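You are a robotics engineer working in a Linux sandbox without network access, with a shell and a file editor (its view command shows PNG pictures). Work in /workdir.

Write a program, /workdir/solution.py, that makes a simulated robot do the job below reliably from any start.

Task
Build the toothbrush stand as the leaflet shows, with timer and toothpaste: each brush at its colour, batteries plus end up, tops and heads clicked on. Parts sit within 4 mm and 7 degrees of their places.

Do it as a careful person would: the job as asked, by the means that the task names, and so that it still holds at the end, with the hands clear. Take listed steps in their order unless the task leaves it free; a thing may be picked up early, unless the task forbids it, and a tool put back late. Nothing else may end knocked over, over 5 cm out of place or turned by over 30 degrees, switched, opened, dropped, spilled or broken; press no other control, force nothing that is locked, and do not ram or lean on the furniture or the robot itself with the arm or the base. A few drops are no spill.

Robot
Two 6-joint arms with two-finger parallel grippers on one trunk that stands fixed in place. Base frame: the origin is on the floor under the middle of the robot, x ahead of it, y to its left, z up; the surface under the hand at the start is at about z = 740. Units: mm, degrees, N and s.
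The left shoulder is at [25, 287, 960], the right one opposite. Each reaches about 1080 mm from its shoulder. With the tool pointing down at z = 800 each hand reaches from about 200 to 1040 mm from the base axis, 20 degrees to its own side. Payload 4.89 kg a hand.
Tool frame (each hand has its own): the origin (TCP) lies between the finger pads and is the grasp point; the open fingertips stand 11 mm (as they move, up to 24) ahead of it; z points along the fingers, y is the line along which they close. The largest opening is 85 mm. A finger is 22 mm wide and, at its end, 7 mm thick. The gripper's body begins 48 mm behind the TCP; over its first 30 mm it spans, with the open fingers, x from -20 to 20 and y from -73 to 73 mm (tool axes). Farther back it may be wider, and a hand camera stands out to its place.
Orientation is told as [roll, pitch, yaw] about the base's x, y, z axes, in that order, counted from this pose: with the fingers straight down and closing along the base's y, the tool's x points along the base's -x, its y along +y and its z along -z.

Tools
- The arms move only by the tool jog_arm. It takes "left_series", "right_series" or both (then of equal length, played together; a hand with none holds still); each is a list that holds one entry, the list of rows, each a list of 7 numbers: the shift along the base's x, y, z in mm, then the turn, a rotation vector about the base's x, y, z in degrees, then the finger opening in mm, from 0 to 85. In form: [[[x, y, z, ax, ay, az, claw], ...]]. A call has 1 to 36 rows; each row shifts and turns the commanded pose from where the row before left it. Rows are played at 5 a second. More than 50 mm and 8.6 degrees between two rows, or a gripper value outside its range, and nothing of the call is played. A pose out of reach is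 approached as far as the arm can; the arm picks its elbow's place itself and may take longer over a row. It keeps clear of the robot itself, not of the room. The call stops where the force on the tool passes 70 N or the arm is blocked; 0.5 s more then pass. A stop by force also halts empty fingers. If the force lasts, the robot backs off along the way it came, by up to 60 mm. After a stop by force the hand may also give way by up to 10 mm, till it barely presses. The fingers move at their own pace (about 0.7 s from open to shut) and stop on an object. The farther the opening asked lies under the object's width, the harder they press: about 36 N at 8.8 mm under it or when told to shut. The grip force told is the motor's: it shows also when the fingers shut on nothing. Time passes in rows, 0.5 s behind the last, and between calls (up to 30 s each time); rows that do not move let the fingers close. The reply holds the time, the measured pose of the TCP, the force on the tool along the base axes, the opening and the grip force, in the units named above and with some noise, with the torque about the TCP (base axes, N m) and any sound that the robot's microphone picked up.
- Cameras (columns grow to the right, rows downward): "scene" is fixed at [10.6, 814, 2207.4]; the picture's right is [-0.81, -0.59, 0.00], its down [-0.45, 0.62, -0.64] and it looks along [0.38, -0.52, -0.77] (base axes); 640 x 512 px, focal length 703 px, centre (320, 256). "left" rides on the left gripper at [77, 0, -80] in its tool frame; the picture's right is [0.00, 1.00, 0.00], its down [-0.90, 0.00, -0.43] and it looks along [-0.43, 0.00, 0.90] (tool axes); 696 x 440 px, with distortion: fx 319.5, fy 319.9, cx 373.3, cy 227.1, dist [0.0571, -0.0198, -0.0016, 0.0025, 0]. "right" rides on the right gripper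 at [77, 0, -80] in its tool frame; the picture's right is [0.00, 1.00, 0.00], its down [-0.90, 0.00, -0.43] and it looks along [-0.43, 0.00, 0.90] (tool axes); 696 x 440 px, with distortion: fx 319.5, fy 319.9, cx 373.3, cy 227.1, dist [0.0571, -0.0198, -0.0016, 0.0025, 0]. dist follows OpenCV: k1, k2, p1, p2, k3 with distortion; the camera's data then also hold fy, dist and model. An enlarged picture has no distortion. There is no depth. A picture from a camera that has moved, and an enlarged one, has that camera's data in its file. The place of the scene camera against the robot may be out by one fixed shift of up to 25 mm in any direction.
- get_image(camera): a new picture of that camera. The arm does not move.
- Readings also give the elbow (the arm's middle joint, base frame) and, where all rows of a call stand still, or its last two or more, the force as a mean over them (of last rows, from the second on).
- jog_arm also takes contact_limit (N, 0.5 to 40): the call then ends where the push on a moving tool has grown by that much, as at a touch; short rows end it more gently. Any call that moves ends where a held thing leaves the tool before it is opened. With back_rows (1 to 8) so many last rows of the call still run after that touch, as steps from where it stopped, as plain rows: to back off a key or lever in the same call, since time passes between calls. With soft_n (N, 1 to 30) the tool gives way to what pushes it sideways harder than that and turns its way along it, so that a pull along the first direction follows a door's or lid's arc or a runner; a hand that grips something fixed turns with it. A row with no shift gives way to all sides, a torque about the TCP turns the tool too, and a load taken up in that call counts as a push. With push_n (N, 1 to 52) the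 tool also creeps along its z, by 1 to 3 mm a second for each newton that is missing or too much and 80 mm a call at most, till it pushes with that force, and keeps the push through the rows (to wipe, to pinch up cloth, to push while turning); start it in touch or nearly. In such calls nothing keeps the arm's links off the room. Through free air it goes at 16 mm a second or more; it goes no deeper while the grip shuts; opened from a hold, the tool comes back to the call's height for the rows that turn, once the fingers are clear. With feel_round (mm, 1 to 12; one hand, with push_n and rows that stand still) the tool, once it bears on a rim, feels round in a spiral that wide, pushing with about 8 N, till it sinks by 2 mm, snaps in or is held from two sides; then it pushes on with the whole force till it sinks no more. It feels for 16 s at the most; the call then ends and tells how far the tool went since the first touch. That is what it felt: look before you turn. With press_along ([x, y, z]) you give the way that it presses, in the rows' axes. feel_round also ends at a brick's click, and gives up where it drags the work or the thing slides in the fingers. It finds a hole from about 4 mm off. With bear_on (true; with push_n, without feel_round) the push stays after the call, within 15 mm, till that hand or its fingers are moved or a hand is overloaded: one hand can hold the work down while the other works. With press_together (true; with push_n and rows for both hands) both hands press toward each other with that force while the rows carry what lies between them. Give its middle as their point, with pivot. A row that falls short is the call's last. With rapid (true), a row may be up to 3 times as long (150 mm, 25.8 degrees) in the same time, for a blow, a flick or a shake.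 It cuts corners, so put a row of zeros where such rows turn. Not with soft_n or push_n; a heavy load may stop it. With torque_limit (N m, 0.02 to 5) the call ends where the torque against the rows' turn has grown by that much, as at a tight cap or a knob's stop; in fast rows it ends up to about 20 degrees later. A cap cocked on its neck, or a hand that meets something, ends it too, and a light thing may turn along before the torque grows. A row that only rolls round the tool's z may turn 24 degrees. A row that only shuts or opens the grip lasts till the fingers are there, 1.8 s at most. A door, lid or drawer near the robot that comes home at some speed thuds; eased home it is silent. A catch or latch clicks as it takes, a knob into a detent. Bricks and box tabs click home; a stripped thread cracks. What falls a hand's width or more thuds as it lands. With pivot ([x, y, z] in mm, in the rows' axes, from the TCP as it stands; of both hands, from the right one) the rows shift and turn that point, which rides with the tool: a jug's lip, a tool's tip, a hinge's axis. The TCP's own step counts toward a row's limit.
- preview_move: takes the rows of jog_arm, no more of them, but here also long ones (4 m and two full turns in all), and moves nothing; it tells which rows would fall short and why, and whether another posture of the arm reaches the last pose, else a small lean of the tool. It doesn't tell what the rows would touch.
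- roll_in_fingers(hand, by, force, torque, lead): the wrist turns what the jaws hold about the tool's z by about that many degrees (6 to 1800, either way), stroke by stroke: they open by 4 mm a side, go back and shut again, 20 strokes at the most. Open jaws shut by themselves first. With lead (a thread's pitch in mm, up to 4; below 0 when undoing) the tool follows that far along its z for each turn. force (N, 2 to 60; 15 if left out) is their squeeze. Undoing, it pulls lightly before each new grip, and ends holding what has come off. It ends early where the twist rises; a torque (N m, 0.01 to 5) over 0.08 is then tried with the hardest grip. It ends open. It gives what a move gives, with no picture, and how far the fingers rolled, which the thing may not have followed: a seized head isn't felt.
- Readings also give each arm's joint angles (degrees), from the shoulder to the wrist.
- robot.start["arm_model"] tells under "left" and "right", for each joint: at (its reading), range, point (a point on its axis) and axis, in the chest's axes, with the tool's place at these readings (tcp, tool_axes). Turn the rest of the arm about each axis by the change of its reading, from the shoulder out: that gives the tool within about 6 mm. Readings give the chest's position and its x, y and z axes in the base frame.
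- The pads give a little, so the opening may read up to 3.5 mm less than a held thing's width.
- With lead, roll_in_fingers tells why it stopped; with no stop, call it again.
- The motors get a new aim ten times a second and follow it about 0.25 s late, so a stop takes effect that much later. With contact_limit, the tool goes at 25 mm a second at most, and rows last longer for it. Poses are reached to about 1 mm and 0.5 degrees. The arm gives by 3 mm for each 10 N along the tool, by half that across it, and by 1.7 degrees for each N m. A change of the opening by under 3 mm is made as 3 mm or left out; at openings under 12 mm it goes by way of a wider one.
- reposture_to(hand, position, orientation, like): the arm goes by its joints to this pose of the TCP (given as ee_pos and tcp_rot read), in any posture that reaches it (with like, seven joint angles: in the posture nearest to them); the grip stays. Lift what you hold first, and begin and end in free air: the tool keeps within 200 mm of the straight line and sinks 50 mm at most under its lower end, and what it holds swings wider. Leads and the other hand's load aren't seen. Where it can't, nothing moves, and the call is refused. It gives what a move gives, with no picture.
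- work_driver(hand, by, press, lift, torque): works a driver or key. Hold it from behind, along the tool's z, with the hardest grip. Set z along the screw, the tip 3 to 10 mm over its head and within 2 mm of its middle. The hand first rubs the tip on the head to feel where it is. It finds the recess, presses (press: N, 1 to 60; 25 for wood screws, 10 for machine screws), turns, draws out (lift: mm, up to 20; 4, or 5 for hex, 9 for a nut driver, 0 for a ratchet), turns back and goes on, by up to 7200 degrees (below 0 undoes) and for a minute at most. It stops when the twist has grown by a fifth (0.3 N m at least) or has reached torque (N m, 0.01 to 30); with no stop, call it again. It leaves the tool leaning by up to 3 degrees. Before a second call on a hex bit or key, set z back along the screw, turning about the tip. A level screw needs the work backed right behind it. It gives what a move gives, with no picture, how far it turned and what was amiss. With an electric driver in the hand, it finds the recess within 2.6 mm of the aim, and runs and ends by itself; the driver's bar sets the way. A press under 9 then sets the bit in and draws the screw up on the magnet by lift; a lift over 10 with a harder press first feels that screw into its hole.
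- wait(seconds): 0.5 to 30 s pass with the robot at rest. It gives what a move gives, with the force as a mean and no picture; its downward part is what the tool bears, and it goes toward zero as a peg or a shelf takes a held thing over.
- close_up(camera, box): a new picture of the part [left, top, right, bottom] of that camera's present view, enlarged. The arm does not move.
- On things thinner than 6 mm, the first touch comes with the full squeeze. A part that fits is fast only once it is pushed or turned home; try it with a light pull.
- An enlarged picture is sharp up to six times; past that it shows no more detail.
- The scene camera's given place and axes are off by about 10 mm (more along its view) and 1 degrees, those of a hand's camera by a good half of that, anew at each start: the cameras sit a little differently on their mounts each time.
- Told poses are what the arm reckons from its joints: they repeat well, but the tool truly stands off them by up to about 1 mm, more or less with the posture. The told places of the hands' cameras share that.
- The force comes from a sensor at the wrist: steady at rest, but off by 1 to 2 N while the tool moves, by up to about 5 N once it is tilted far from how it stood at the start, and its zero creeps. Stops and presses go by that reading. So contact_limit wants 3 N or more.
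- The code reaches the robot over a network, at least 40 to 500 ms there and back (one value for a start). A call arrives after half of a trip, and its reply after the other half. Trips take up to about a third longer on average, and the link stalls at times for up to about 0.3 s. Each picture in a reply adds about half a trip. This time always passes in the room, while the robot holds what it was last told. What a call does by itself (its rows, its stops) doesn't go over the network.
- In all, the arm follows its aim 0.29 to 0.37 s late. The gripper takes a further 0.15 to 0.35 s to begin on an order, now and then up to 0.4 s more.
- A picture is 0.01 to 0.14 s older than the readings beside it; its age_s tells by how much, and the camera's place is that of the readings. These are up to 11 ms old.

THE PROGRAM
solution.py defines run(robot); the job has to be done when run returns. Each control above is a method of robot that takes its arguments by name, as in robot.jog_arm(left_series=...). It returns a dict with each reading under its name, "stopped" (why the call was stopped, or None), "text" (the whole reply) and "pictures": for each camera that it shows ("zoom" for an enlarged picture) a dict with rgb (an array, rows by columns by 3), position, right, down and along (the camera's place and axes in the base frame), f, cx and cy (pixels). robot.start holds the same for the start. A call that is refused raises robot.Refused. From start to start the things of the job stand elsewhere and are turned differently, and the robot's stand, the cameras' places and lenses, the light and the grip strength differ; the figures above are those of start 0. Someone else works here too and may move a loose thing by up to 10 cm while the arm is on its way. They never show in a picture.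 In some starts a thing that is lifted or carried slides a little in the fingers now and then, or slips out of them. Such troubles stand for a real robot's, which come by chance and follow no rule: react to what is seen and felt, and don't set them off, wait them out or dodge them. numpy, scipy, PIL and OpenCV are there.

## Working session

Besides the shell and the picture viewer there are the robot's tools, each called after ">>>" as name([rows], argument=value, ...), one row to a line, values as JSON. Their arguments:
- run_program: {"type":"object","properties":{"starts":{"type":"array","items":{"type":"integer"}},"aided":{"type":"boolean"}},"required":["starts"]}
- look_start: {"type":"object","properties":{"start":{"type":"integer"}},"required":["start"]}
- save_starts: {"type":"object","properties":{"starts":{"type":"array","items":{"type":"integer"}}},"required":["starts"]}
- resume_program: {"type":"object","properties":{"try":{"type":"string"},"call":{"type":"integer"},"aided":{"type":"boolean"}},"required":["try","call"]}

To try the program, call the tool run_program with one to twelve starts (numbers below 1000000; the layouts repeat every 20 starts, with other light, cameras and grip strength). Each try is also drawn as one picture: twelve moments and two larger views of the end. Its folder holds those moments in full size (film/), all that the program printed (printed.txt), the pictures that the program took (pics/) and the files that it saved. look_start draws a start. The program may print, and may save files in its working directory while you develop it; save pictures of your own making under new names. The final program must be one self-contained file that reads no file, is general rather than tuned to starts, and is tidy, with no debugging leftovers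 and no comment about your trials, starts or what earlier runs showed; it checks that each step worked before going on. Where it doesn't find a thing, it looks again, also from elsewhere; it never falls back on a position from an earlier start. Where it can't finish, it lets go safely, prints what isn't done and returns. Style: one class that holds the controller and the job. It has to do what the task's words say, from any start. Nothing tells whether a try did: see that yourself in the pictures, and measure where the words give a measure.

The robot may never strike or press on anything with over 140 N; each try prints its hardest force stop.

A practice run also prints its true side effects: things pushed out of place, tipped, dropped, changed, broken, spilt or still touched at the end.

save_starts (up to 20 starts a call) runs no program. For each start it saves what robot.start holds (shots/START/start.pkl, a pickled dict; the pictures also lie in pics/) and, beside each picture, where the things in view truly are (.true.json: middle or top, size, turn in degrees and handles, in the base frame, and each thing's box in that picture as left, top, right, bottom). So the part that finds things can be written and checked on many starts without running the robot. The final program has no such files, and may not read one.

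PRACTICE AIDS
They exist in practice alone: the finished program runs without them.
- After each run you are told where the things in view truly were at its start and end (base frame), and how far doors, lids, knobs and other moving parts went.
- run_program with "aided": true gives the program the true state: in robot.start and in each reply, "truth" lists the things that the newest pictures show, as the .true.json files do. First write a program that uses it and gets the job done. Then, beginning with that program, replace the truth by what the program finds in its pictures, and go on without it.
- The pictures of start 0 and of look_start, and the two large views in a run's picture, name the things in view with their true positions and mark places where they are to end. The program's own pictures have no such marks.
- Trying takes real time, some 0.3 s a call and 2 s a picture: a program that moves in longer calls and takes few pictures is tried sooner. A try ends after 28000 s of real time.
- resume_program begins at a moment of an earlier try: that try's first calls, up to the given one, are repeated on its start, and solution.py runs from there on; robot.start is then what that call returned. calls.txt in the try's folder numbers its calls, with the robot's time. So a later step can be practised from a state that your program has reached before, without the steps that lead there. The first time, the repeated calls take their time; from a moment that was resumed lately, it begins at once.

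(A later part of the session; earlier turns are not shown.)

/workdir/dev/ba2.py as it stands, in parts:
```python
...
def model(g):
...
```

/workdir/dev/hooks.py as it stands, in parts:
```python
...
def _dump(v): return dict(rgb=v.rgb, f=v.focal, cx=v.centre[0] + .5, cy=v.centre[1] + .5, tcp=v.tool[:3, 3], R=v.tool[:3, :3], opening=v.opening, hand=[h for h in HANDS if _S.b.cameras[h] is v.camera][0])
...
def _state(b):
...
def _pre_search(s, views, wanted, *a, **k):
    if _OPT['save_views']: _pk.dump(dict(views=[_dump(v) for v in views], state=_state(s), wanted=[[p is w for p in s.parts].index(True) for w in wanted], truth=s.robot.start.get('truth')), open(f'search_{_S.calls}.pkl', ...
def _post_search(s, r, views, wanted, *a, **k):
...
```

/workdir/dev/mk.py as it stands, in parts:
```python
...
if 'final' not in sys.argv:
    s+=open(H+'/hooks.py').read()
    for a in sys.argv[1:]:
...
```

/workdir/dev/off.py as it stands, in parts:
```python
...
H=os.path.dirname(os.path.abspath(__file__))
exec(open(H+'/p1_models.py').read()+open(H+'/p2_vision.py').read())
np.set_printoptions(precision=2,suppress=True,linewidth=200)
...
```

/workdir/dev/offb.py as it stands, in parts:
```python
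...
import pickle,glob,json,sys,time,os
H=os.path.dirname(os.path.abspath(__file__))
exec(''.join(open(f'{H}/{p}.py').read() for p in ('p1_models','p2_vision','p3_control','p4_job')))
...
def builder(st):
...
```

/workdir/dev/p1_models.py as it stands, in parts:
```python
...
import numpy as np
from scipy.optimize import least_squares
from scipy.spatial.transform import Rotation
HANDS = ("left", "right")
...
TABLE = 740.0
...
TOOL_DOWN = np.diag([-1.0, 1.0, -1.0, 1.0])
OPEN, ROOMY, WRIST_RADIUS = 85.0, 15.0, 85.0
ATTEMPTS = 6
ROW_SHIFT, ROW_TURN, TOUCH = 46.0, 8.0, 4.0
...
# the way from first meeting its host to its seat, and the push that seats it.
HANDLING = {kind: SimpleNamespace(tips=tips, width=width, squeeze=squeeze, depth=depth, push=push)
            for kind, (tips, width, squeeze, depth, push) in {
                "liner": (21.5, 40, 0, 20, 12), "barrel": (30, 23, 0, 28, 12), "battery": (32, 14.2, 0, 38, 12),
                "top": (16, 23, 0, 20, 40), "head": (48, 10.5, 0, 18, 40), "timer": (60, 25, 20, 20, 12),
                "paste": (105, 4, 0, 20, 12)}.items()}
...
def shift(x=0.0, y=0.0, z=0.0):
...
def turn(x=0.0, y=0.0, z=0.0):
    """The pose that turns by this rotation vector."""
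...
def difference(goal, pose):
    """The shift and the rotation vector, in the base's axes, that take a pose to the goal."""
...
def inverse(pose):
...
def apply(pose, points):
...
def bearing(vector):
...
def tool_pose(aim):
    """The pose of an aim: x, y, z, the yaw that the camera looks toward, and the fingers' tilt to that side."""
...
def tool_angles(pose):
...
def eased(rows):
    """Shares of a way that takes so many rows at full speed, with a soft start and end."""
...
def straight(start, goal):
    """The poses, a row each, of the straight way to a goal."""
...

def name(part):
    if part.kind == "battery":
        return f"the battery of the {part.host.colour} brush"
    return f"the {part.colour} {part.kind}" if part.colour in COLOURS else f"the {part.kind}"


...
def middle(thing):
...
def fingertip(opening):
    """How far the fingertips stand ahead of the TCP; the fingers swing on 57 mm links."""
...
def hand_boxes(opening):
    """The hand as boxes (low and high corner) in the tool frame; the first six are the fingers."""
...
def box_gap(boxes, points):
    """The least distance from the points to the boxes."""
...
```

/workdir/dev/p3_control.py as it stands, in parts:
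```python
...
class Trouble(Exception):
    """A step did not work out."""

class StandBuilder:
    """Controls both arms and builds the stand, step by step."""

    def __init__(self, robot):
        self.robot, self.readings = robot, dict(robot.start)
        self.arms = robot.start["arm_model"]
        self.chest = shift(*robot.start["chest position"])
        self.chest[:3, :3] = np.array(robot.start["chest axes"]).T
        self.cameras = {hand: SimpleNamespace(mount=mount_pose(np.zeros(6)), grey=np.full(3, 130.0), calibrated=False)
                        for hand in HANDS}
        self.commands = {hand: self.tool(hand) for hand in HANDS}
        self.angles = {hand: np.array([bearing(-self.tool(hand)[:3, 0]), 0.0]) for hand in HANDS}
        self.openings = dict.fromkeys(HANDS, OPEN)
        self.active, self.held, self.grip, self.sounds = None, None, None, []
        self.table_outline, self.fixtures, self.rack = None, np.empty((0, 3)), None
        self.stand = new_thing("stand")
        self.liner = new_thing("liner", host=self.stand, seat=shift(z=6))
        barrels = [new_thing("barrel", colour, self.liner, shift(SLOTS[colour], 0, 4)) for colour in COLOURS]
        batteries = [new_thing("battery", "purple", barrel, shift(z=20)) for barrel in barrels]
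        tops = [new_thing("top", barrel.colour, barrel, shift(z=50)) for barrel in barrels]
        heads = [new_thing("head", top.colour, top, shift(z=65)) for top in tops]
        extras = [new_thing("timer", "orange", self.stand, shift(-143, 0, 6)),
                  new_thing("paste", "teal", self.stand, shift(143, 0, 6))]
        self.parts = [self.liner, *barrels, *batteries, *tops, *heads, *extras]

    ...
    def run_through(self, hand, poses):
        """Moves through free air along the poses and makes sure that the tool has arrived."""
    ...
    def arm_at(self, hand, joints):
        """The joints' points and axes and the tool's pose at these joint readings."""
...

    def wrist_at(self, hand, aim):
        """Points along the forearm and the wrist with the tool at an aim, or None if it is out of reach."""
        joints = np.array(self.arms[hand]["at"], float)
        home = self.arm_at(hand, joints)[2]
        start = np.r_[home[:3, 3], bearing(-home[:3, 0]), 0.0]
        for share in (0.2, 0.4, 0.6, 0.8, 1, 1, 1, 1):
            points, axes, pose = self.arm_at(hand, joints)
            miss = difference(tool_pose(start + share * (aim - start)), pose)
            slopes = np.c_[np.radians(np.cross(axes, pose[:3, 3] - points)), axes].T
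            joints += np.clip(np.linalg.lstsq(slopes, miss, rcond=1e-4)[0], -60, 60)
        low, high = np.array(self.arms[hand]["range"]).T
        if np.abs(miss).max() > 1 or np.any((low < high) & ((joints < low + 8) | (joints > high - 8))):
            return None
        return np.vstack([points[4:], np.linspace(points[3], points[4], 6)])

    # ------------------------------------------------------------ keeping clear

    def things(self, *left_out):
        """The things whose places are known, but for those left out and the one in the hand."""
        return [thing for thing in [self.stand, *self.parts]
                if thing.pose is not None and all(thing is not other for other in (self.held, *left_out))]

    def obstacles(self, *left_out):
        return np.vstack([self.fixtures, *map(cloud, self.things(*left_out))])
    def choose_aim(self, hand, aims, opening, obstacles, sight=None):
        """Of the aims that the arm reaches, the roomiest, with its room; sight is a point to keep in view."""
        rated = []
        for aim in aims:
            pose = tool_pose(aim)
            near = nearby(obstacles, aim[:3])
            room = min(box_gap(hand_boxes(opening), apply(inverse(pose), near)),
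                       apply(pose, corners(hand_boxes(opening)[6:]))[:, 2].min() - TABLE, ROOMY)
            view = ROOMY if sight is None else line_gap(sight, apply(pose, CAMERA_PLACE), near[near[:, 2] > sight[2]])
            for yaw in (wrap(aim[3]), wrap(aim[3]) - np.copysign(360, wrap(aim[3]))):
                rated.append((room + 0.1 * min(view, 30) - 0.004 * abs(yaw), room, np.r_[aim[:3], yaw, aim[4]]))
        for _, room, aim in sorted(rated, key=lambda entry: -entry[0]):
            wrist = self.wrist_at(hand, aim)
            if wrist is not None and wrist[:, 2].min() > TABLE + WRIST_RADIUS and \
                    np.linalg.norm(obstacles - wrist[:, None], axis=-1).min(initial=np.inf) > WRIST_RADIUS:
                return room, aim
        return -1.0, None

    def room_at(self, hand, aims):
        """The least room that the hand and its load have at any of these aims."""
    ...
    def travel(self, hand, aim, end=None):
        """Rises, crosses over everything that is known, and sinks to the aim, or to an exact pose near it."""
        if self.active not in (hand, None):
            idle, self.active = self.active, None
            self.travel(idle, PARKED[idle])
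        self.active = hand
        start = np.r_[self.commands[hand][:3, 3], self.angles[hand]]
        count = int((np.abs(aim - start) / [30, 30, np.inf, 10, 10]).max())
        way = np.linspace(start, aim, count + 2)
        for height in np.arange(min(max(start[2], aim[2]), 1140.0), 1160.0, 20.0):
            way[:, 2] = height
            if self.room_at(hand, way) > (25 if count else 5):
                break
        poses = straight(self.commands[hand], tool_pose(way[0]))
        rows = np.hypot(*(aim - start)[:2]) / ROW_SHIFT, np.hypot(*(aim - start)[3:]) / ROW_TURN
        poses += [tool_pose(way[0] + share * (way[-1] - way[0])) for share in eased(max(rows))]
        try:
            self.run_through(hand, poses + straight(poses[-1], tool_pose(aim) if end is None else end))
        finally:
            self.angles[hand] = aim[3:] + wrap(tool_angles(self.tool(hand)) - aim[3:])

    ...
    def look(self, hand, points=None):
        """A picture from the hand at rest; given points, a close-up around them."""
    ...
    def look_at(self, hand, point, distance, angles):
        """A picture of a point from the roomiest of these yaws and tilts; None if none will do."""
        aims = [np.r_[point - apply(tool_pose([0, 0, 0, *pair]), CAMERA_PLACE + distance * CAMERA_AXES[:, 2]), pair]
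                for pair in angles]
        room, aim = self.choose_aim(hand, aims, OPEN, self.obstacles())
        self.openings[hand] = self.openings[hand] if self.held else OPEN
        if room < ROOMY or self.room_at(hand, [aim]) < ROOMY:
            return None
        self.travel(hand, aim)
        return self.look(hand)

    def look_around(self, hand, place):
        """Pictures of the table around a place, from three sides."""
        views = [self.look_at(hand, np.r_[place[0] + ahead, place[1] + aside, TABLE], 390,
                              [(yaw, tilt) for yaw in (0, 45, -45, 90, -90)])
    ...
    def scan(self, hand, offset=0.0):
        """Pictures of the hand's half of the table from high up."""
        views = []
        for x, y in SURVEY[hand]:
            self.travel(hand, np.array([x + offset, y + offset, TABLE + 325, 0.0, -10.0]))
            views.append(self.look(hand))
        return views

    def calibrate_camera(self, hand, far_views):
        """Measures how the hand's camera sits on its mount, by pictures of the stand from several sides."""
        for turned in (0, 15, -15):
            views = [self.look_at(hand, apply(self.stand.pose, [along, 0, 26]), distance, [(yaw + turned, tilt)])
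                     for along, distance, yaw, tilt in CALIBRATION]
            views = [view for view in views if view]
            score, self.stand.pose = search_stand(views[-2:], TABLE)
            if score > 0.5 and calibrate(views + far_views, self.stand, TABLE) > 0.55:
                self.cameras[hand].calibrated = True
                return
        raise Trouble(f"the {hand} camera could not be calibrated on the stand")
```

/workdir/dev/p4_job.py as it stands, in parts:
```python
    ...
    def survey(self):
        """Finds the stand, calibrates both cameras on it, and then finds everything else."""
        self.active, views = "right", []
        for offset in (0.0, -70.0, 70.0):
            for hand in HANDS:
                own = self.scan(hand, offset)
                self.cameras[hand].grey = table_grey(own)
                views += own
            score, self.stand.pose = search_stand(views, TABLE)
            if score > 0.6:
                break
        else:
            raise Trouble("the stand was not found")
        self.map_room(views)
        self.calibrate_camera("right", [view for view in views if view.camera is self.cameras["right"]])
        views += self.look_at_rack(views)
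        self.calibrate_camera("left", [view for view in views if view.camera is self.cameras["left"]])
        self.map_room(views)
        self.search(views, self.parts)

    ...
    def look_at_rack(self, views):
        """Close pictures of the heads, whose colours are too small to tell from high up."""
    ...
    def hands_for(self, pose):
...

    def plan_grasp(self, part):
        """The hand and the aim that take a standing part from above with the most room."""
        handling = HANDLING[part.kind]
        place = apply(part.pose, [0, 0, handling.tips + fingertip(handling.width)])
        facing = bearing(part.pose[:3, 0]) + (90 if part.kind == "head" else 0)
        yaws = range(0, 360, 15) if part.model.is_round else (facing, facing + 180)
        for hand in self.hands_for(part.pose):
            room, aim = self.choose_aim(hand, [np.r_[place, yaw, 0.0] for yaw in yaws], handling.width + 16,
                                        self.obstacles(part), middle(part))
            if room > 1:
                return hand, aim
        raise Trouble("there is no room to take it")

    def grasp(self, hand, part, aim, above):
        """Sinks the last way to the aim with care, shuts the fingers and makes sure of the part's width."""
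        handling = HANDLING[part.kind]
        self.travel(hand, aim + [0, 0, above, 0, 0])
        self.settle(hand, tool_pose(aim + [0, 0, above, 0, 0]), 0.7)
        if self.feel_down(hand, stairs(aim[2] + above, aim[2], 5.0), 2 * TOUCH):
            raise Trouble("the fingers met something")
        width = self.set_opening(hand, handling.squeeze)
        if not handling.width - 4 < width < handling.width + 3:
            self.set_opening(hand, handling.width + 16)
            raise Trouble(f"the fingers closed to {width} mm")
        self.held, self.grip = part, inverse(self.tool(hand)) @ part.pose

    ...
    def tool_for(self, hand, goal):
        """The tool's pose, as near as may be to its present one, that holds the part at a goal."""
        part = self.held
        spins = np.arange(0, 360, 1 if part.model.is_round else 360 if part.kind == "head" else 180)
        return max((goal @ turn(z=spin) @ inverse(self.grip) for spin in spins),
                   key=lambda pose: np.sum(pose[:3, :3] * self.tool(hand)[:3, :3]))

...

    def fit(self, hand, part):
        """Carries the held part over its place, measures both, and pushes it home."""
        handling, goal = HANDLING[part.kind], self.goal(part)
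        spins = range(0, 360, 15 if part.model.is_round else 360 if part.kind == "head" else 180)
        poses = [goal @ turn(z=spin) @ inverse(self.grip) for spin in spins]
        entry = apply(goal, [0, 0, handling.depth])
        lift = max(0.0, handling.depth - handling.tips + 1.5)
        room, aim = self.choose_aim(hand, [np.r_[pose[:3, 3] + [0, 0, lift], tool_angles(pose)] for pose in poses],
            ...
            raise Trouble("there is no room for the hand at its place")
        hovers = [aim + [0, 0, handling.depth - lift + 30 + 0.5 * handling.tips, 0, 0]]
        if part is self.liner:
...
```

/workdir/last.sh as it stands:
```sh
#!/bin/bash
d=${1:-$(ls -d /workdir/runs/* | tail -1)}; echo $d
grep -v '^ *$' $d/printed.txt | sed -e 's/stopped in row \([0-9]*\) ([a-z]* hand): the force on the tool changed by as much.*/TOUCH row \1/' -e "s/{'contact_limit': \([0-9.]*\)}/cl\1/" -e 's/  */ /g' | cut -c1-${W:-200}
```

```bash
cd /workdir/dev; cat > /tmp/t.py <<'E'
exec(open('/workdir/dev/offb.py').read().replace("os.path.dirname(os.path.abspath(__file__))","'/workdir/dev'"))
b=builder('/workdir/runs/018_start2/state_156.pkl')
part=b.parts[17]; print(name(part),part.pose)
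print([(name(t),middle(t)) for t in b.things() if np.linalg.norm(middle(t)-middle(part))<200], b.fixtures[np.linalg.norm(b.fixtures-middle(part),axis=1)<100])
E
python /tmp/t.py; grep -n '#36' ../runs/018_start6/printed.txt; sed -n 1,40p ../runs/018_start6/calls.txt | tail -8; ls ../runs/018_start6 ../runs/018_start6/pics | head -40; ../last.sh ../runs/018_start2 | head -8
```

```text
the timer [[  1.     0.     0.   437.67]
 [  0.     1.     0.   -30.57]
 [  0.     0.     1.   740.  ]
 [  0.     0.     0.     1.  ]]
[('the stand', array([525.37, -99.27, 753.6 ])), ('the liner', array([524.57, -98.67, 762.75])), ('the red barrel', array([524.16, -16.93, 779.74])), ('the battery of the red brush', array([524.62, -16.4 , 795.89])), ('the battery of the yellow brush', array([602.88, -37.05, 765.15])), ('the red top', array([524.83, -16.25, 842.24])), ('the red head', array([525.22, -16.37, 902.74])), ('the timer', array([437.67, -30.57, 782.5 ]))] []
1:   #36 t61.7 r n15 d[ 57.14 -24.48 -46.58]  -> [676.7, 21.6, 953.9] [0.1, 28.5, 33.9] F[0.2, 1.5, 0.4] o85.3/0.1 right hand out of reach, approached as far as the arm can: row 11 (row 11: joint 3 at its end (1 is at the shoulder); short by 4.0 mm and 3.0 degrees) 
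29 47.3 s close_up
30 51.9 s jog_arm
31 52.9 s wait
32 53.0 s close_up
33 57.6 s jog_arm
34 58.6 s wait
35 58.7 s close_up
36 61.7 s jog_arm
../runs/018_start6:
calls.txt
film
film.png
pics
printed.txt
solution.py

../runs/018_start6/pics:
000_left.json
000_left.png
000_right.json
000_right.png
000_scene.json
000_scene.png
005_zoom.json
005_zoom.png
008_zoom.json
008_zoom.png
012_zoom.json
012_zoom.png
016_zoom.json
016_zoom.png
021_zoom.json
021_zoom.png
024_zoom.json
024_zoom.png
028_zoom.json
028_zoom.png
031_zoom.json
031_zoom.png
035_zoom.json
035_zoom.png
039_zoom.json
039_zoom.png
043_zoom.json
043_zoom.png
../runs/018_start2
 calibrate 10 q 0.82 mount [-1.04 -3.62 -0.61 0.32 -0.19 0.18] stand [525.15 -99.01 740.28] -90.76
 calibrate 10 q 0.70 mount [-2.93 2.78 10.63 -0.08 0. 0.26] stand [525.51 -98.59 740.43] -90.62
 found line 426,-180; barr red 654,101; barr yel 660,34; barr gre 495,162; barr blu 738,56; batt pur 839,135; batt pur 603,-37; batt pur 602,312; batt pur 613,273; top red 601,-316; top yel 589,-622L;
== take liner None call 69 t 148.9 wall 102
 f000_confirm_liner_None share 0.75 moved [-0.58 0.26 0. -0. 0. -1.45] at [ 425.42 -179.74 740. ] vs truth [0.42 0.26 0. ] yaw 85.5/86.0 tilt 0.0/0
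 #75 t181.8 r n4 d[ 0. 0. -18.54] cl8.0 -> [425.6, -180.1, 784.8] [0.1, -0.2, 85.5] F[-0.5, 0.0, 0.2] o56.4/0.0 
 #76 t184.2 r n1 d[0. 0. 0.] -> [425.6, -180.1, 784.9] [0.1, -0.2, 85.5] F[-1.0, 0.1, 1.3] o40.0/47.6 
```

```bash
cd /workdir/dev; cat >> /tmp/t.py <<'E'
h=HANDLING['timer']; place=apply(part.pose,[0,0,h.tips+fingertip(h.width)])
ob=b.obstacles(part)
for yaw in range(-180,180,30):
    aim=np.r_[place,yaw,0]
    w=[b.wrist_at(hand,aim) for hand in HANDS]
    print(yaw,round(box_gap(hand_boxes(41),apply(inverse(tool_pose(aim)),ob)),1),[None if x is None else np.linalg.norm(ob-x[:,None],axis=-1).min(1) for x in w])
print(w)
E
python /tmp/t.py
```

```text
the timer [[  1.     0.     0.   437.67]
 [  0.     1.     0.   -30.57]
 [  0.     0.     1.   740.  ]
 [  0.     0.     0.     1.  ]]
[('the stand', array([525.37, -99.27, 753.6 ])), ('the liner', array([524.57, -98.67, 762.75])), ('the red barrel', array([524.16, -16.93, 779.74])), ('the battery of the red brush', array([524.62, -16.4 , 795.89])), ('the battery of the yellow brush', array([602.88, -37.05, 765.15])), ('the red top', array([524.83, -16.25, 842.24])), ('the red head', array([525.22, -16.37, 902.74])), ('the timer', array([437.67, -30.57, 782.5 ]))] []
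-180 0.0 [array([209.77, 207.5 ,  82.55, 594.69, 516.92, 439.32, 362.01, 285.27, 209.77]), None]
-150 1.1 [array([209.75, 207.46,  82.51, 594.66, 516.89, 439.3 , 361.98, 285.25, 209.75]), None]
-120 24.2 [array([209.74, 207.43,  82.46, 594.65, 516.88, 439.29, 361.97, 285.24, 209.74]), array([234.72, 216.43,  82.52, 569.73, 498.07, 428.78, 363.2 , 303.77, 234.72])]
-90 9.0 [array([209.76, 207.41,  82.42, 594.66, 516.88, 439.3 , 361.98, 285.25, 209.76]), array([234.73, 216.44,  82.54, 569.74, 498.08, 428.78, 363.21, 303.78, 234.73])]
-60 8.0 [array([209.79, 207.42,  82.41, 594.68, 516.91, 439.32, 362.01, 285.28, 209.79]), array([234.74, 216.46,  82.56, 569.76, 498.09, 428.79, 363.22, 303.78, 234.74])]
-30 24.2 [array([209.83, 207.44,  82.42, 594.72, 516.94, 439.36, 362.04, 285.32, 209.83]), array([234.76, 216.48,  82.57, 569.77, 498.1 , 428.8 , 363.22, 303.78, 234.76])]
0 20.0 [array([209.87, 207.48,  82.45, 594.75, 516.98, 439.39, 362.08, 285.36, 209.87]), array([234.78, 216.48,  82.58, 569.77, 498.11, 428.8 , 363.22, 303.78, 234.78])]
30 18.2 [array([209.89, 207.51,  82.49, 594.78, 517.01, 439.42, 362.11, 285.38, 209.89]), array([234.79, 216.48,  82.57, 569.78, 498.11, 428.8 , 363.22, 303.77, 234.79])]
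60 24.2 [array([209.9 , 207.54,  82.54, 594.79, 517.02, 439.43, 362.12, 285.39, 209.9 ]), array([234.79, 216.47,  82.55, 569.77, 498.1 , 428.8 , 363.21, 303.76, 234.79])]
90 9.0 [array([209.88, 207.56,  82.57, 594.79, 517.01, 439.42, 362.11, 285.38, 209.88]), array([234.78, 216.45,  82.53, 569.76, 498.09, 428.79, 363.2 , 303.76, 234.78])]
120 8.0 [array([209.85, 207.55,  82.59, 594.76, 516.99, 439.4 , 362.08, 285.35, 209.85]), array([234.77, 216.43,  82.51, 569.75, 498.08, 428.78, 363.2 , 303.75, 234.77])]
150 24.2 [None, array([234.75, 216.42,  82.49, 569.74, 498.07, 428.77, 363.19, 303.75, 234.75])]
[None, array([[ 419.1 , -191.11, 1066.27],
       [ 352.53,  -82.95, 1066.27],
       [ 437.71,  -30.57,  966.3 ],
       [ 192.06, -330.6 , 1353.82],
       [ 237.47, -302.71, 1296.31],
       [ 282.88, -274.81, 1238.8 ],
       [ 328.28, -246.91, 1181.29],
       [ 373.69, -219.01, 1123.78],
       [ 419.1 , -191.11, 1066.27]])]
```

```bash
cd /workdir/dev; python - <<'E'
s=open('p3_control.py').read()
a=s.index("    def wrist_at(self"); b=s.index("    # ------------------------------------------------------------ keeping clear")
s=s[:a]+'''    def arm_room(self, hand, aim, obstacles):
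        """The room that the forearm and the wrist have with the tool at an aim; negative if it is out of reach."""
        joints = np.array(self.arms[hand]["at"], float)
        home = self.arm_at(hand, joints)[2]
        start = np.r_[home[:3, 3], bearing(-home[:3, 0]), 0.0]
        for share in (0.2, 0.4, 0.6, 0.8, 1, 1, 1, 1):
            points, axes, pose = self.arm_at(hand, joints)
            miss = difference(tool_pose(start + share * (aim - start)), pose)
            slopes = np.c_[np.radians(np.cross(axes, pose[:3, 3] - points)), axes].T
            joints += np.clip(np.linalg.lstsq(slopes, miss, rcond=1e-4)[0], -60, 60)
        low, high = np.array(self.arms[hand]["range"]).T
        if np.abs(miss).max() > 1 or np.any((low < high) & (np.minimum(joints - low, high - joints) < JOINT_MARGINS)):
            return -1.0
        spots = np.vstack([np.linspace(points[3], points[4], 6), points[5:]])
        gaps = np.linalg.norm(obstacles - spots[:, None], axis=-1).min(1, initial=np.inf)
        return float((np.minimum(gaps, spots[:, 2] - TABLE) - ARM_RADII).min())

'''+s[b:]
s=s.replace('''            wrist = self.wrist_at(hand, aim)
            if wrist is not None and wrist[:, 2].min() > TABLE + WRIST_RADIUS and \\
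                    np.linalg.norm(obstacles - wrist[:, None], axis=-1).min(initial=np.inf) > WRIST_RADIUS:
                return room, aim
''','''            above = np.r_[aim[:2], max(aim[2] + 40, TABLE + 200), aim[3:]]
            if self.arm_room(hand, aim, obstacles) > 0 and self.arm_room(hand, above, obstacles) > 0:
                return room, aim
''')
a=s.index("        count = int((np.abs(aim - start)"); b=s.index("        try:\n            self.run_through(hand, poses + straight")
s=s[:a]+'''        count = int((np.abs(aim - start) / [30, 30, np.inf, 10, 10]).max())
        way = np.linspace(start, aim, count + 2)
        for floor in np.arange(way[:, 2].min(), 1160.0, 15.0):
            way[:, 2] = np.maximum(way[:, 2], floor)
            if self.room_at(hand, way) > (25 if count else 5):
                break
        if min(self.arm_room(hand, step, self.obstacles()) for step in way[:0:-3]) < 0:
            raise Trouble(f"the {hand} arm has no clear way")
        steps = np.diff(way, axis=0) * (count + 1)
        rows = max(np.linalg.norm(steps[:, :3], axis=1).max() / ROW_SHIFT, np.hypot(*steps[0, 3:]) / ROW_TURN)
        poses = straight(self.commands[hand], tool_pose(way[0]))
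        poses += map(tool_pose, interp1d(np.linspace(0, 1, count + 2), way, axis=0)(eased(rows)))
'''+s[b:]
s=s.replace('''        if room < ROOMY or self.room_at(hand, [aim]) < ROOMY:
            return None
        self.travel(hand, aim)
        return self.look(hand)
''','''        if room < ROOMY or self.room_at(hand, [aim]) < ROOMY:
            return None
        try:
            self.travel(hand, aim)
        except NoWay:
            return None
        return self.look(hand)
''')
s=s.replace('raise Trouble(f"the {hand} arm has no clear way")','raise NoWay(f"the {hand} arm has no clear way")')
s=s.replace('''class StandBuilder:''','''class NoWay(Trouble):
    """A move was not begun, because the arm would not get there."""


class StandBuilder:''')
open('p3_control.py','w').write(s)
s=open('p1_models.py').read()
s=s.replace("OPEN, ROOMY, WRIST_RADIUS = 85.0, 15.0, 85.0\n","OPEN, ROOMY = 85.0, 15.0\nJOINT_MARGINS = np.array([8, 8, 0, 15, 8, 8, 8])\nARM_RADII = np.array([80] * 7 + [50])  # along the forearm, at the wrist and at the flange\n")
s=s.replace("from scipy.optimize","from scipy.interpolate import interp1d\nfrom scipy.optimize")
open('p1_models.py','w').write(s)
E
python mk.py only=17,18,0,1,5,9,13
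```

```text
(no output)
```

>>> run_program(starts=[6,5], aided=true)

```text
start 6: the program ran to its end; ended at 265 s after 135 calls; force stops 0; side effects: none; picture: runs/019_start6/film.png
truly, at the start (base frame, mm): stone stand middle [631.0, 38.0, 753.0], turned -69.0 degrees; white liner middle [468.0, -50.0, 756.0], turned -89.0 degrees; red brush barrel middle [736.0, 447.0, 769.0], turned -30.0 degrees; brush battery middle [443.0, 508.0, 765.0], turned 86.0 degrees; yellow brush barrel middle [767.0, 165.0, 769.0], turned 121.0 degrees; brush battery middle [523.0, 376.0, 765.0], turned -75.0 degrees; green brush barrel middle [581.0, 404.0, 769.0], turned -48.0 degrees; brush battery middle [492.0, 132.0, 765.0], turned 38.0 degrees; blue brush barrel middle [428.0, 369.0, 769.0], turned 73.0 degrees; brush battery middle [768.0, 52.0, 765.0], turned -11.0 degrees; sand timer middle [497.0, 210.0, 782.0], turned 144.0 degrees; mint toothpaste middle [461.0, -306.0, 800.0], turned 123.0 degrees; red motor top middle [609.0, -313.0, 781.0], turned -94.0 degrees; red brush head middle [694.0, -392.0, 789.0], turned -124.0 degrees; yellow motor top middle [617.0, -502.0, 751.0], turned -100.0 degrees; yellow brush head middle [718.0, -356.0, 789.0], turned -124.0 degrees
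truly, at the end (base frame, mm): stone stand middle [631.0, 38.0, 753.0], turned -69.0 degrees; white liner middle [631.0, 38.0, 762.0], turned -69.0 degrees; red brush barrel middle [602.0, 115.0, 779.0], turned -27.0 degrees; brush battery middle [443.0, 508.0, 765.0], turned 86.0 degrees; yellow brush barrel middle [767.0, 165.0, 769.0], turned 121.0 degrees; brush battery middle [523.0, 376.0, 765.0], turned -75.0 degrees; green brush barrel middle [581.0, 404.0, 769.0], turned -48.0 degrees; brush battery middle [492.0, 132.0, 765.0], turned 38.0 degrees; blue brush barrel middle [428.0, 369.0, 769.0], turned 73.0 degrees; sand timer middle [497.0, 210.0, 782.0], turned 144.0 degrees; mint toothpaste middle [461.0, -306.0, 800.0], turned 123.0 degrees; red motor top middle [602.0, 115.0, 842.0], turned -94.0 degrees; red brush head middle [694.0, -392.0, 789.0], turned -124.0 degrees; yellow motor top middle [617.0, -502.0, 751.0], turned -100.0 degrees; yellow brush head middle [718.0, -356.0, 789.0], turned -124.0 degrees; green motor top middle [631.0, -203.0, 751.0], turned -86.0 degrees

start 5: the program ran to its end; ended at 360 s after 169 calls; force stops 0; side effects: ws red head is still touched; picture: runs/019_start5/film.png
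truly, at the start (base frame, mm): stone stand middle [633.0, -86.0, 753.0], turned 91.0 degrees; white liner middle [518.0, -219.0, 756.0], turned -96.0 degrees; red brush barrel middle [789.0, 18.0, 769.0], turned -46.0 degrees; brush battery middle [785.0, 108.0, 765.0], turned 152.0 degrees; yellow brush barrel middle [848.0, 20.0, 769.0], turned -143.0 degrees; brush battery middle [771.0, 58.0, 765.0], turned 94.0 degrees; green brush barrel middle [515.0, 144.0, 769.0], turned 173.0 degrees; brush battery middle [613.0, 211.0, 765.0], turned 160.0 degrees; blue brush barrel middle [673.0, 229.0, 769.0], turned -136.0 degrees; brush battery middle [488.0, -64.0, 765.0], turned 61.0 degrees; sand timer middle [559.0, 149.0, 782.0], turned -172.0 degrees; mint toothpaste middle [508.0, -390.0, 800.0], turned 97.0 degrees; red motor top middle [641.0, -481.0, 751.0], turned -62.0 degrees; red brush head middle [718.0, -483.0, 789.0], turned -121.0 degrees; yellow motor top middle [587.0, -582.0, 751.0], turned -101.0 degrees; yellow brush head middle [741.0, -445.0, 789.0], turned -121.0 degrees
truly, at the end (base frame, mm): stone stand middle [633.0, -86.0, 753.0], turned 91.0 degrees; white liner middle [633.0, -86.0, 762.0], turned 91.0 degrees; red brush barrel middle [633.0, -169.0, 779.0], turned 178.0 degrees; brush battery middle [633.0, -169.0, 795.0], turned 155.0 degrees; yellow brush barrel middle [848.0, 20.0, 769.0], turned -143.0 degrees; brush battery middle [771.0, 58.0, 765.0], turned 94.0 degrees; green brush barrel middle [515.0, 144.0, 769.0], turned 173.0 degrees; brush battery middle [613.0, 211.0, 765.0], turned 160.0 degrees; blue brush barrel middle [673.0, 229.0, 769.0], turned -136.0 degrees; brush battery middle [488.0, -64.0, 765.0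], turned 61.0 degrees; sand timer middle [559.0, 149.0, 782.0], turned -172.0 degrees; mint toothpaste middle [508.0, -390.0, 800.0], turned 97.0 degrees; red motor top middle [633.0, -169.0, 842.0], turned 176.0 degrees; red brush head middle [716.0, -482.0, 1028.0], turned -119.0 degrees; yellow motor top middle [587.0, -582.0, 751.0], turned -101.0 degrees; yellow brush head middle [741.0, -445.0, 789.0], turned -121.0 degrees
```

```bash
cd /workdir; for s in 6 5; do ./last.sh runs/019_start$s | grep -v '^ #' | grep -v '^ grip' | cut -c1-170; done
```

```text
runs/019_start6
 calibrate 8 q 0.68 mount [-0.85 -1.87 9.3 -0.52 -0.06 0.52] stand [631.63 37.07 740.22] -69.30
 calibrate 9 q 0.62 mount [-3.65 -4.83 -5.78 0.46 -0.3 -0.56] stand [631.64 37.33 741.02] -69.24
 found line 468,-50; barr red 738,448; barr yel 769,165; barr gre 582,404; barr blu 428,370; batt pur 768,51; batt pur 492,131; batt pur 523,376; batt pur 443,508; top re
== take liner None call 60 t 103.0 wall 86
 f000_confirm_liner_None share 0.69 moved [ 0.59 0.1 0. -0. 0. 0.87] at [468.59 -49.9 740. ] vs truth [0.59 0.1 0. ] yaw 90.9/-89.0 tilt 0.0/0
 f001_measure_grip_liner_None share 0.97 moved [-0.6 -0.37 0.37 0.06 0.01 0.02] at [695.82 61.31 785.96] vs truth [-0.12 -0.69 -0.04] yaw 111.0/-69.0 tilt 0.2/0
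 f002_measure_host_stand_None share 0.94 moved [ 0.07 -0.04 -0.44 0. -0. 0.06] at [631.71 37.29 740.58] vs truth [ 0.71 -0.71 0.58] yaw -69.2/-69.0 tilt 0.0/0
RESULT liner None left to go -0.31919071513982544 []
 f003_fit_liner_None share 0.93 moved [ 0.15 0.14 -0. 0. 0. -0.06] at [631.72 37.19 746.58] vs truth [-0.28 -0.81 0.58] yaw -69.2/-69.0 tilt 0.0/0
== take barrel red call 80 t 160.9 wall 119
 f004_confirm_barrel_red share 0.73 moved [-0.93 0.09 -0. 0. -0. -0. ] at [736.89 447.08 740. ] vs truth [ 0.89 0.08 -0. ] yaw -0.0/-30.0 tilt 0.0/0
 f005_measure_grip_barrel_red share 0.96 moved [ 0.47 0.32 0.15 0.02 -0.21 -0. ] at [603.25 114.35 823.95] vs truth [ 1. 0.28 -0.05] yaw 5.5/-25.0 tilt 0.5/0
 f006_measure_host_liner_None share 0.92 moved [-0.34 0.54 0.6 0. 0. 0.05] at [631.39 37.73 747.18] vs truth [-0.61 -0.27 1.18] yaw -69.2/-69.0 tilt 0.0/0
RESULT barrel red left to go -1.1373784436531196 []
 f007_fit_barrel_red share 0.97 moved [-1.19 -0.25 -0. 0. -0. 0. ] at [600.86 114.41 751.19] vs truth [-0.14 -0.59 1.19] yaw -69.2/-25.0 tilt 0.0/0
== take battery purple call 96 t 193.3 wall 141
 f008_confirm_battery_purple share 0.91 moved [ 0.11 -0.34 0. -0. -0. -0. ] at [768.32 51.83 740. ] vs truth [ 0.32 -0.17 0.15] yaw -0.0/-11.0 tilt 0.0/0
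 f009_measure_grip_battery_purple share 0.97 moved [ 0.26 -0. 0.09 0. 0.36 -0. ] at [600.68 114.99 854.49] vs truth [ 1.01 0.05 -0.36] yaw 5.6/-6.0 tilt 0.8/0
 f010_measure_host_barrel_red share 0.94 moved [-0.18 0.1 -0. -0. 0. 0. ] at [600.67 114.51 751.19] vs truth [-0.33 -0.49 1.19] yaw -69.2/-25.0 tilt 0.0/0
RESULT battery purple left to go 7.706997887599414 []
 f011_fit_battery_purple share 1.00 moved [ 0.3 -0.57 0. 0. -0. -0. ] at [601.04 114.44 771.19] vs truth [ 0.04 -0.56 1.34] yaw -69.2/-14.0 tilt 0.0/0
== take top red call 113 t 219.9 wall 162
 f012_confirm_top_red share 0.82 moved [-0.58 -0.14 -0. 0. -0. -0. ] at [ 608.95 -313.4 740. ] vs truth [-0.05 -0.4 0.5 ] yaw -0.0/-94.0 tilt 0.0/0
 f013_measure_grip_top_red share 1.00 moved [-0.47 -0.05 0.16 0.39 0.86 0. ] at [600.53 114.38 859.46] vs truth [ 0.09 -0.87 -0.04] yaw 5.8/-88.0 tilt 0.8/0
 f014_measure_host_barrel_red share 0.95 moved [ 0.18 -0.29 -0. 0. 0. -0. ] at [600.85 114.22 751.19] vs truth [-0.15 -0.78 1.19] yaw -69.2/-25.0 tilt 0.0/0
first touch 0.17866186127287165
RESULT top red left to go -7.321338138727128 ['heard: snap']
 f015_fit_top_red share 0.84 moved [-1.31 -0.52 -0. 0. -0. -0. ] at [601.81 114.61 801.19] vs truth [-0.19 -0.39 0.69] yaw -69.2/-94.0 tilt 0.0/0
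== take head red call 131 t 260.7 wall 194
 f016_confirm_head_red share 0.00 moved [0. 0. 0. 0. 0. 0.] at [988.71 508.89 746.5 ] vs truth [311.79 868.07 -43.15] yaw -62.5/-124.0 tilt 91.0/0
the red head: it is not where it was seen
Traceback (most recent call last):
 File "solution.py", line 1378, in run
 try: _run(_Robot(robot))
 ~~~~^^^^^^^^^^^^^^^
 File "solution.py", line 1292, in run
 StandBuilder(robot).build()
 ~~~~~~~~~~~~~~~~~~~~~~~~~^^
 File "solution.py", line 1287, in build
 if not part.fitted and not self.place(part):
 ~~~~~~~~~~^^^^^^
 File "solution.py", line 1363, in _place2
 return _place(s, part)
 File "solution.py", line 1272, in place
 self.seek(part)
 ~~~~~~~~~^^^^^^
 File "solution.py", line 1053, in seek
 self.search(self.look_around(self.hands_for(part.pose)[0], middle(part)), [part])
 ~~~~~~~~~~~^^^^^^^^^^^^^^^^^^^^^^^^^^^^^^^^^^^^^^^^^^^^^^^^^^^^^^^^^^^^^^^^^^^^^^
 File "solution.py", line 1345, in g
 r = f(s, *a, **k)
 File "solution.py", line 1042, in search
 score, pose = search_part(views, part, TABLE, self.things(), False, allowed)
 ~~~~~~~~~~~^^^^^^^^^^^^^^^^^^^^^^^^^^^^^^^^^^^^^^^^^^^^^^^^^^^
 File "solution.py", line 482, in search_part
 seeds = np.vstack([at_height(view, blobs(view, part.colour), z) for view in views for z in heights])
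ValueError: need at least one array to concatenate
wall 197 
runs/019_start5
 calibrate 10 q 0.62 mount [ 3.4 3.19 -7.65 -0.28 0.17 0.11] stand [632.68 -86.32 740.2 ] 90.80
 calibrate 8 q 0.84 mount [-1.68 0.8 -4.55 0.59 0.08 -0.09] stand [632.91 -86.25 739.83] 90.72
 found line 518,-218; barr red 789,18; barr yel 849,19; barr gre 515,144; barr blu 674,229; batt pur 785,108; batt pur 771,58; batt pur 613,211; batt pur 488,-64; top red
== take liner None call 63 t 114.8 wall 94
 f000_confirm_liner_None share 0.70 moved [-0.55 -0.94 0. 0. -0. 0.05] at [ 517.45 -218.94 740. ] vs truth [-0.55 0.06 0. ] yaw 84.0/-96.0 tilt 0.0/0
 f001_measure_grip_liner_None share 0.93 moved [ 0.15 -0.08 0.17 0.24 -0.01 0.07] at [703.04 -85.16 784.07] vs truth [0.09 0.78 0.07] yaw -89.3/91.0 tilt 0.3/0
 f002_measure_host_stand_None share 1.00 moved [-0.1 0.37 0.25 -0. 0. -0.03] at [632.82 -85.88 740.08] vs truth [-0.18 0.12 0.08] yaw 90.7/91.0 tilt 0.0/0
RESULT liner None left to go 0.39085181729535634 []
 f003_fit_liner_None share 0.88 moved [-0.35 -0.22 0. 0. 0. 0.01] at [632.17 -85.98 746.08] vs truth [-0.83 0.02 0.08] yaw 90.7/91.0 tilt 0.0/0
== take barrel red call 80 t 169.1 wall 126
 f004_confirm_barrel_red share 0.72 moved [ 0.43 -0.38 -0. 0. 0. 0. ] at [788.37 17.66 740. ] vs truth [-0.63 -0.34 -0. ] yaw 0.0/-46.0 tilt 0.0/0
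 f005_measure_grip_barrel_red share 0.97 moved [ 0.5 0.31 0.04 0. -0.61 -0. ] at [ 634.19 -168.08 823.04] vs truth [-0.22 -0.03 0.04] yaw -134.5/180.0 tilt 0.8/0
 f006_measure_host_liner_None share 0.91 moved [ 0.18 -0.33 -0.18 -0. 0. -0.01] at [632.35 -86.31 745.9 ] vs truth [-0.65 -0.31 -0.1 ] yaw 90.7/91.0 tilt 0.0/0
RESULT barrel red left to go -0.06797306746693721 []
 f007_fit_barrel_red share 0.97 moved [-0.67 -0.14 -0. -0. -0. 0. ] at [ 632.92 -169.32 749.9 ] vs truth [-0.08 -0.32 -0.1 ] yaw 90.7/180.0 tilt 0.0/0
== take battery purple call 97 t 210.7 wall 156
 f008_confirm_battery_purple share 0.90 moved [ 0.42 -0.45 -0. -0. -0. 0. ] at [785.06 107.84 740. ] vs truth [ 0.06 -0.16 0.15] yaw 0.0/152.0 tilt 0.0/0
 f009_measure_grip_battery_purple share 0.99 moved [ 0.4 0.14 0.06 -0.04 0.03 0. ] at [ 633.27 -169.42 853.96] vs truth [ 0.32 -0.36 0.11] yaw 0.6/153.0 tilt 0.2/1
 f010_measure_host_barrel_red share 0.96 moved [ 0.13 -0.03 0. 0. -0. -0. ] at [ 633.05 -169.35 749.9 ] vs truth [ 0.05 -0.35 -0.1 ] yaw 90.7/180.0 tilt 0.0/0
RESULT battery purple left to go 7.458518777219183 []
 f011_fit_battery_purple share 1.00 moved [-0.26 0.32 0. -0. -0. -0. ] at [ 632.91 -169.2 769.9 ] vs truth [-0.09 -0.2 0.05] yaw 90.7/156.0 tilt 0.0/0
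== take top red call 112 t 238.9 wall 175
 f012_confirm_top_red share 0.87 moved [-0.07 0.24 0. 0. 0. 0.7 ] at [ 620.94 -444.26 751.5 ] vs truth [-0.45 0.17 -0.22] yaw 118.2/-62.0 tilt 91.0/91
 f013_confirm_top_red share 0.89 moved [-0.65 -0.14 0. -0. 0. -0.64] at [ 714.27 -629.19 751.34] vs truth [ 0.12 -0.12 -0.46] yaw -142.3/112.0 tilt 91.1/91
 f014_measure_grip_top_red share 0.71 moved [-0.9 -0.03 -0.26 -0.08 0.18 0.02] at [ 750.77 -609.32 789.25] vs truth [-0.21 0.78 -0.25] yaw 29.8/-162.0 tilt 0.1/1
 f015_confirm_top_red share 0.86 moved [-0.6 -0.01 -0. -0. -0. 0. ] at [ 751.09 -608.34 740. ] vs truth [0.09 0.66 0.5 ] yaw 29.8/-162.0 tilt 0.0/0
 f016_measure_grip_top_red share 0.93 moved [-0.23 -0.2 0.11 0.15 0.42 0. ] at [ 632.44 -169.92 858.11] vs truth [-0.24 0.04 -0.4 ] yaw 15.5/-176.0 tilt 0.4/1
 f017_measure_host_barrel_red share 0.94 moved [-0.45 0.37 0. -0. 0. -0. ] at [ 632.61 -168.98 749.9 ] vs truth [-0.39 0.02 -0.1 ] yaw 90.7/180.0 tilt 0.0/0
first touch 1.6018381673072781
RESULT top red left to go -5.998161832692745 ['heard: snap']
 f018_fit_top_red share 0.94 moved [-2.97 0.31 -0. 0. 0. 0. ] at [ 632.31 -169.1 799.9 ] vs truth [-0.69 -0.1 -0.6 ] yaw 90.7/176.0 tilt 0.0/0
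== take head red call 155 t 335.9 wall 254
 f019_confirm_head_red share 0.71 moved [-0.1 -0.04 -0. 0. -0. 3.31] at [ 719.92 -484.18 752. ] vs truth [ 1.92 -1.18 -0. ] yaw -119.2/-121.0 tilt 0.0/0
the red head: there is no room for the hand at its place
the red head: there is no room for the hand at its place
the red head: there is no room for the hand at its place
the red head: there is no room for the hand at its place
the red head: there is no room for the hand at its place
the red head: there is no room for the hand at its place
wall 270 
```

```bash
cd /workdir/dev; python - <<'E'
s=open('p4_job.py').read()
a=s.index("    def plan_grasp(self"); b=s.index("    def grasp(self")
s=s[:a]+'''    def plan_grasp(self, part):
        """The hand and the aim that take a standing part from above, if possible so that it can be fitted as held."""
        handling, plans = HANDLING[part.kind], []
        place = apply(part.pose, [0, 0, handling.tips + fingertip(handling.width)])
        facing = bearing(part.pose[:3, 0]) + (90 if part.kind == "head" else 0)
        choices = [range(0, 360, 15)] if part.model.is_round else [[facing], [facing + 180]]
        for hand in self.hands_for(part.pose):
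            for yaws in choices:
                room, aim = self.choose_aim(hand, [np.r_[place, yaw, 0.0] for yaw in yaws], handling.width + 16,
                                            self.obstacles(part), middle(part))
                if room > 1:
                    room_there, there = self.plan_fit(hand, part, inverse(tool_pose(aim)) @ part.pose)
                    merit = min(room, room_there, 5) - 0.001 * abs(there[3] - aim[3]) if room_there > 1 else 0
                    plans.append((merit, hand, aim))
            if any(merit > 4 for merit, _, _ in plans):
                break
        if not plans:
            raise Trouble("there is no room to take it")
        return max(plans, key=lambda plan: plan[0])[1:]

'''+s[b:]
a=s.index("    def fit(self"); b=s.index("        hovers = [aim +")
s=s[:a]+'''    def plan_fit(self, hand, part, grip):
        """The room and the aim at which the hand lets go of a part in its place."""
        handling, goal = HANDLING[part.kind], self.goal(part)
        poses = [shift(z=handling.drop) @ goal @ turn(z=spin) @ inverse(grip) for spin in spins(part, 15)]
        return self.choose_aim(hand, [np.r_[pose[:3, 3], tool_angles(pose)] for pose in poses], handling.width + 10,
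                               self.obstacles(part, part.host), apply(goal, [0, 0, handling.depth + 5]))

    def fit(self, hand, part):
        """Carries the held part over its place, measures both, and pushes it home."""
        handling = HANDLING[part.kind]
        entry, lift = apply(self.goal(part), [0, 0, handling.depth]), handling.drop
        room, aim = self.plan_fit(hand, part, self.grip)
        if room < 1:
            raise Trouble("there is no room for the hand at its place")
'''+s[b:]
s=s.replace('''        spins = np.arange(0, 360, 1 if part.model.is_round else 360 if part.kind == "head" else 180)
        return max((goal @ turn(z=spin) @ inverse(self.grip) for spin in spins),''','''        return max((goal @ turn(z=spin) @ inverse(self.grip) for spin in spins(part, 1)),''')
s=s.replace('''        self.calibrate_camera("right", [view for view in views if view.camera is self.cameras["right"]])
        views += self.look_at_rack(views)
        self.calibrate_camera("left", [view for view in views if view.camera is self.cameras["left"]])
''','''        close = self.calibrate_camera("right", [view for view in views if view.camera is self.cameras["right"]])
        views += self.look_at_rack(views)
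        close += self.calibrate_camera("left", [view for view in views if view.camera is self.cameras["left"]])
        self.close_views = close
''')
open('p4_job.py','w').write(s)
s=open('p3_control.py').read()
s=s.replace('''                self.cameras[hand].calibrated = True
                return
''','''                return views
''').replace(", calibrated=False","")
open('p3_control.py','w').write(s)
s=open('p1_models.py').read()
s=s.replace("JOINT_MARGINS = np.array([8, 8, 0, 15, 8, 8, 8])","JOINT_MARGINS = np.array([8, 8, 0, 15, 8, 8, 3])")
s=s.replace("depth=depth, push=push)","depth=depth, push=push,\n                                  drop=max(0.0, depth - tips + 1.5))")
s=s.replace('''def name(part):''','''def spins(part, step):
    """The turns about its own axis that leave a part the same."""
    return range(0, 360, step if part.model.is_round else 360 if part.kind == "head" else 180)


def name(part):''')
open('p1_models.py','w').write(s)
s=open('hooks.py').read()
s=s.replace("dict(views=[_dump(v) for v in views], state=_state(s),","dict(views=[_dump(v) for v in views], close=[_dump(v) for v in vars(s).pop('close_views', [])], state=_state(s),")
open('hooks.py','w').write(s)
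E
python mk.py only=17,18
```

```text
(no output)
```

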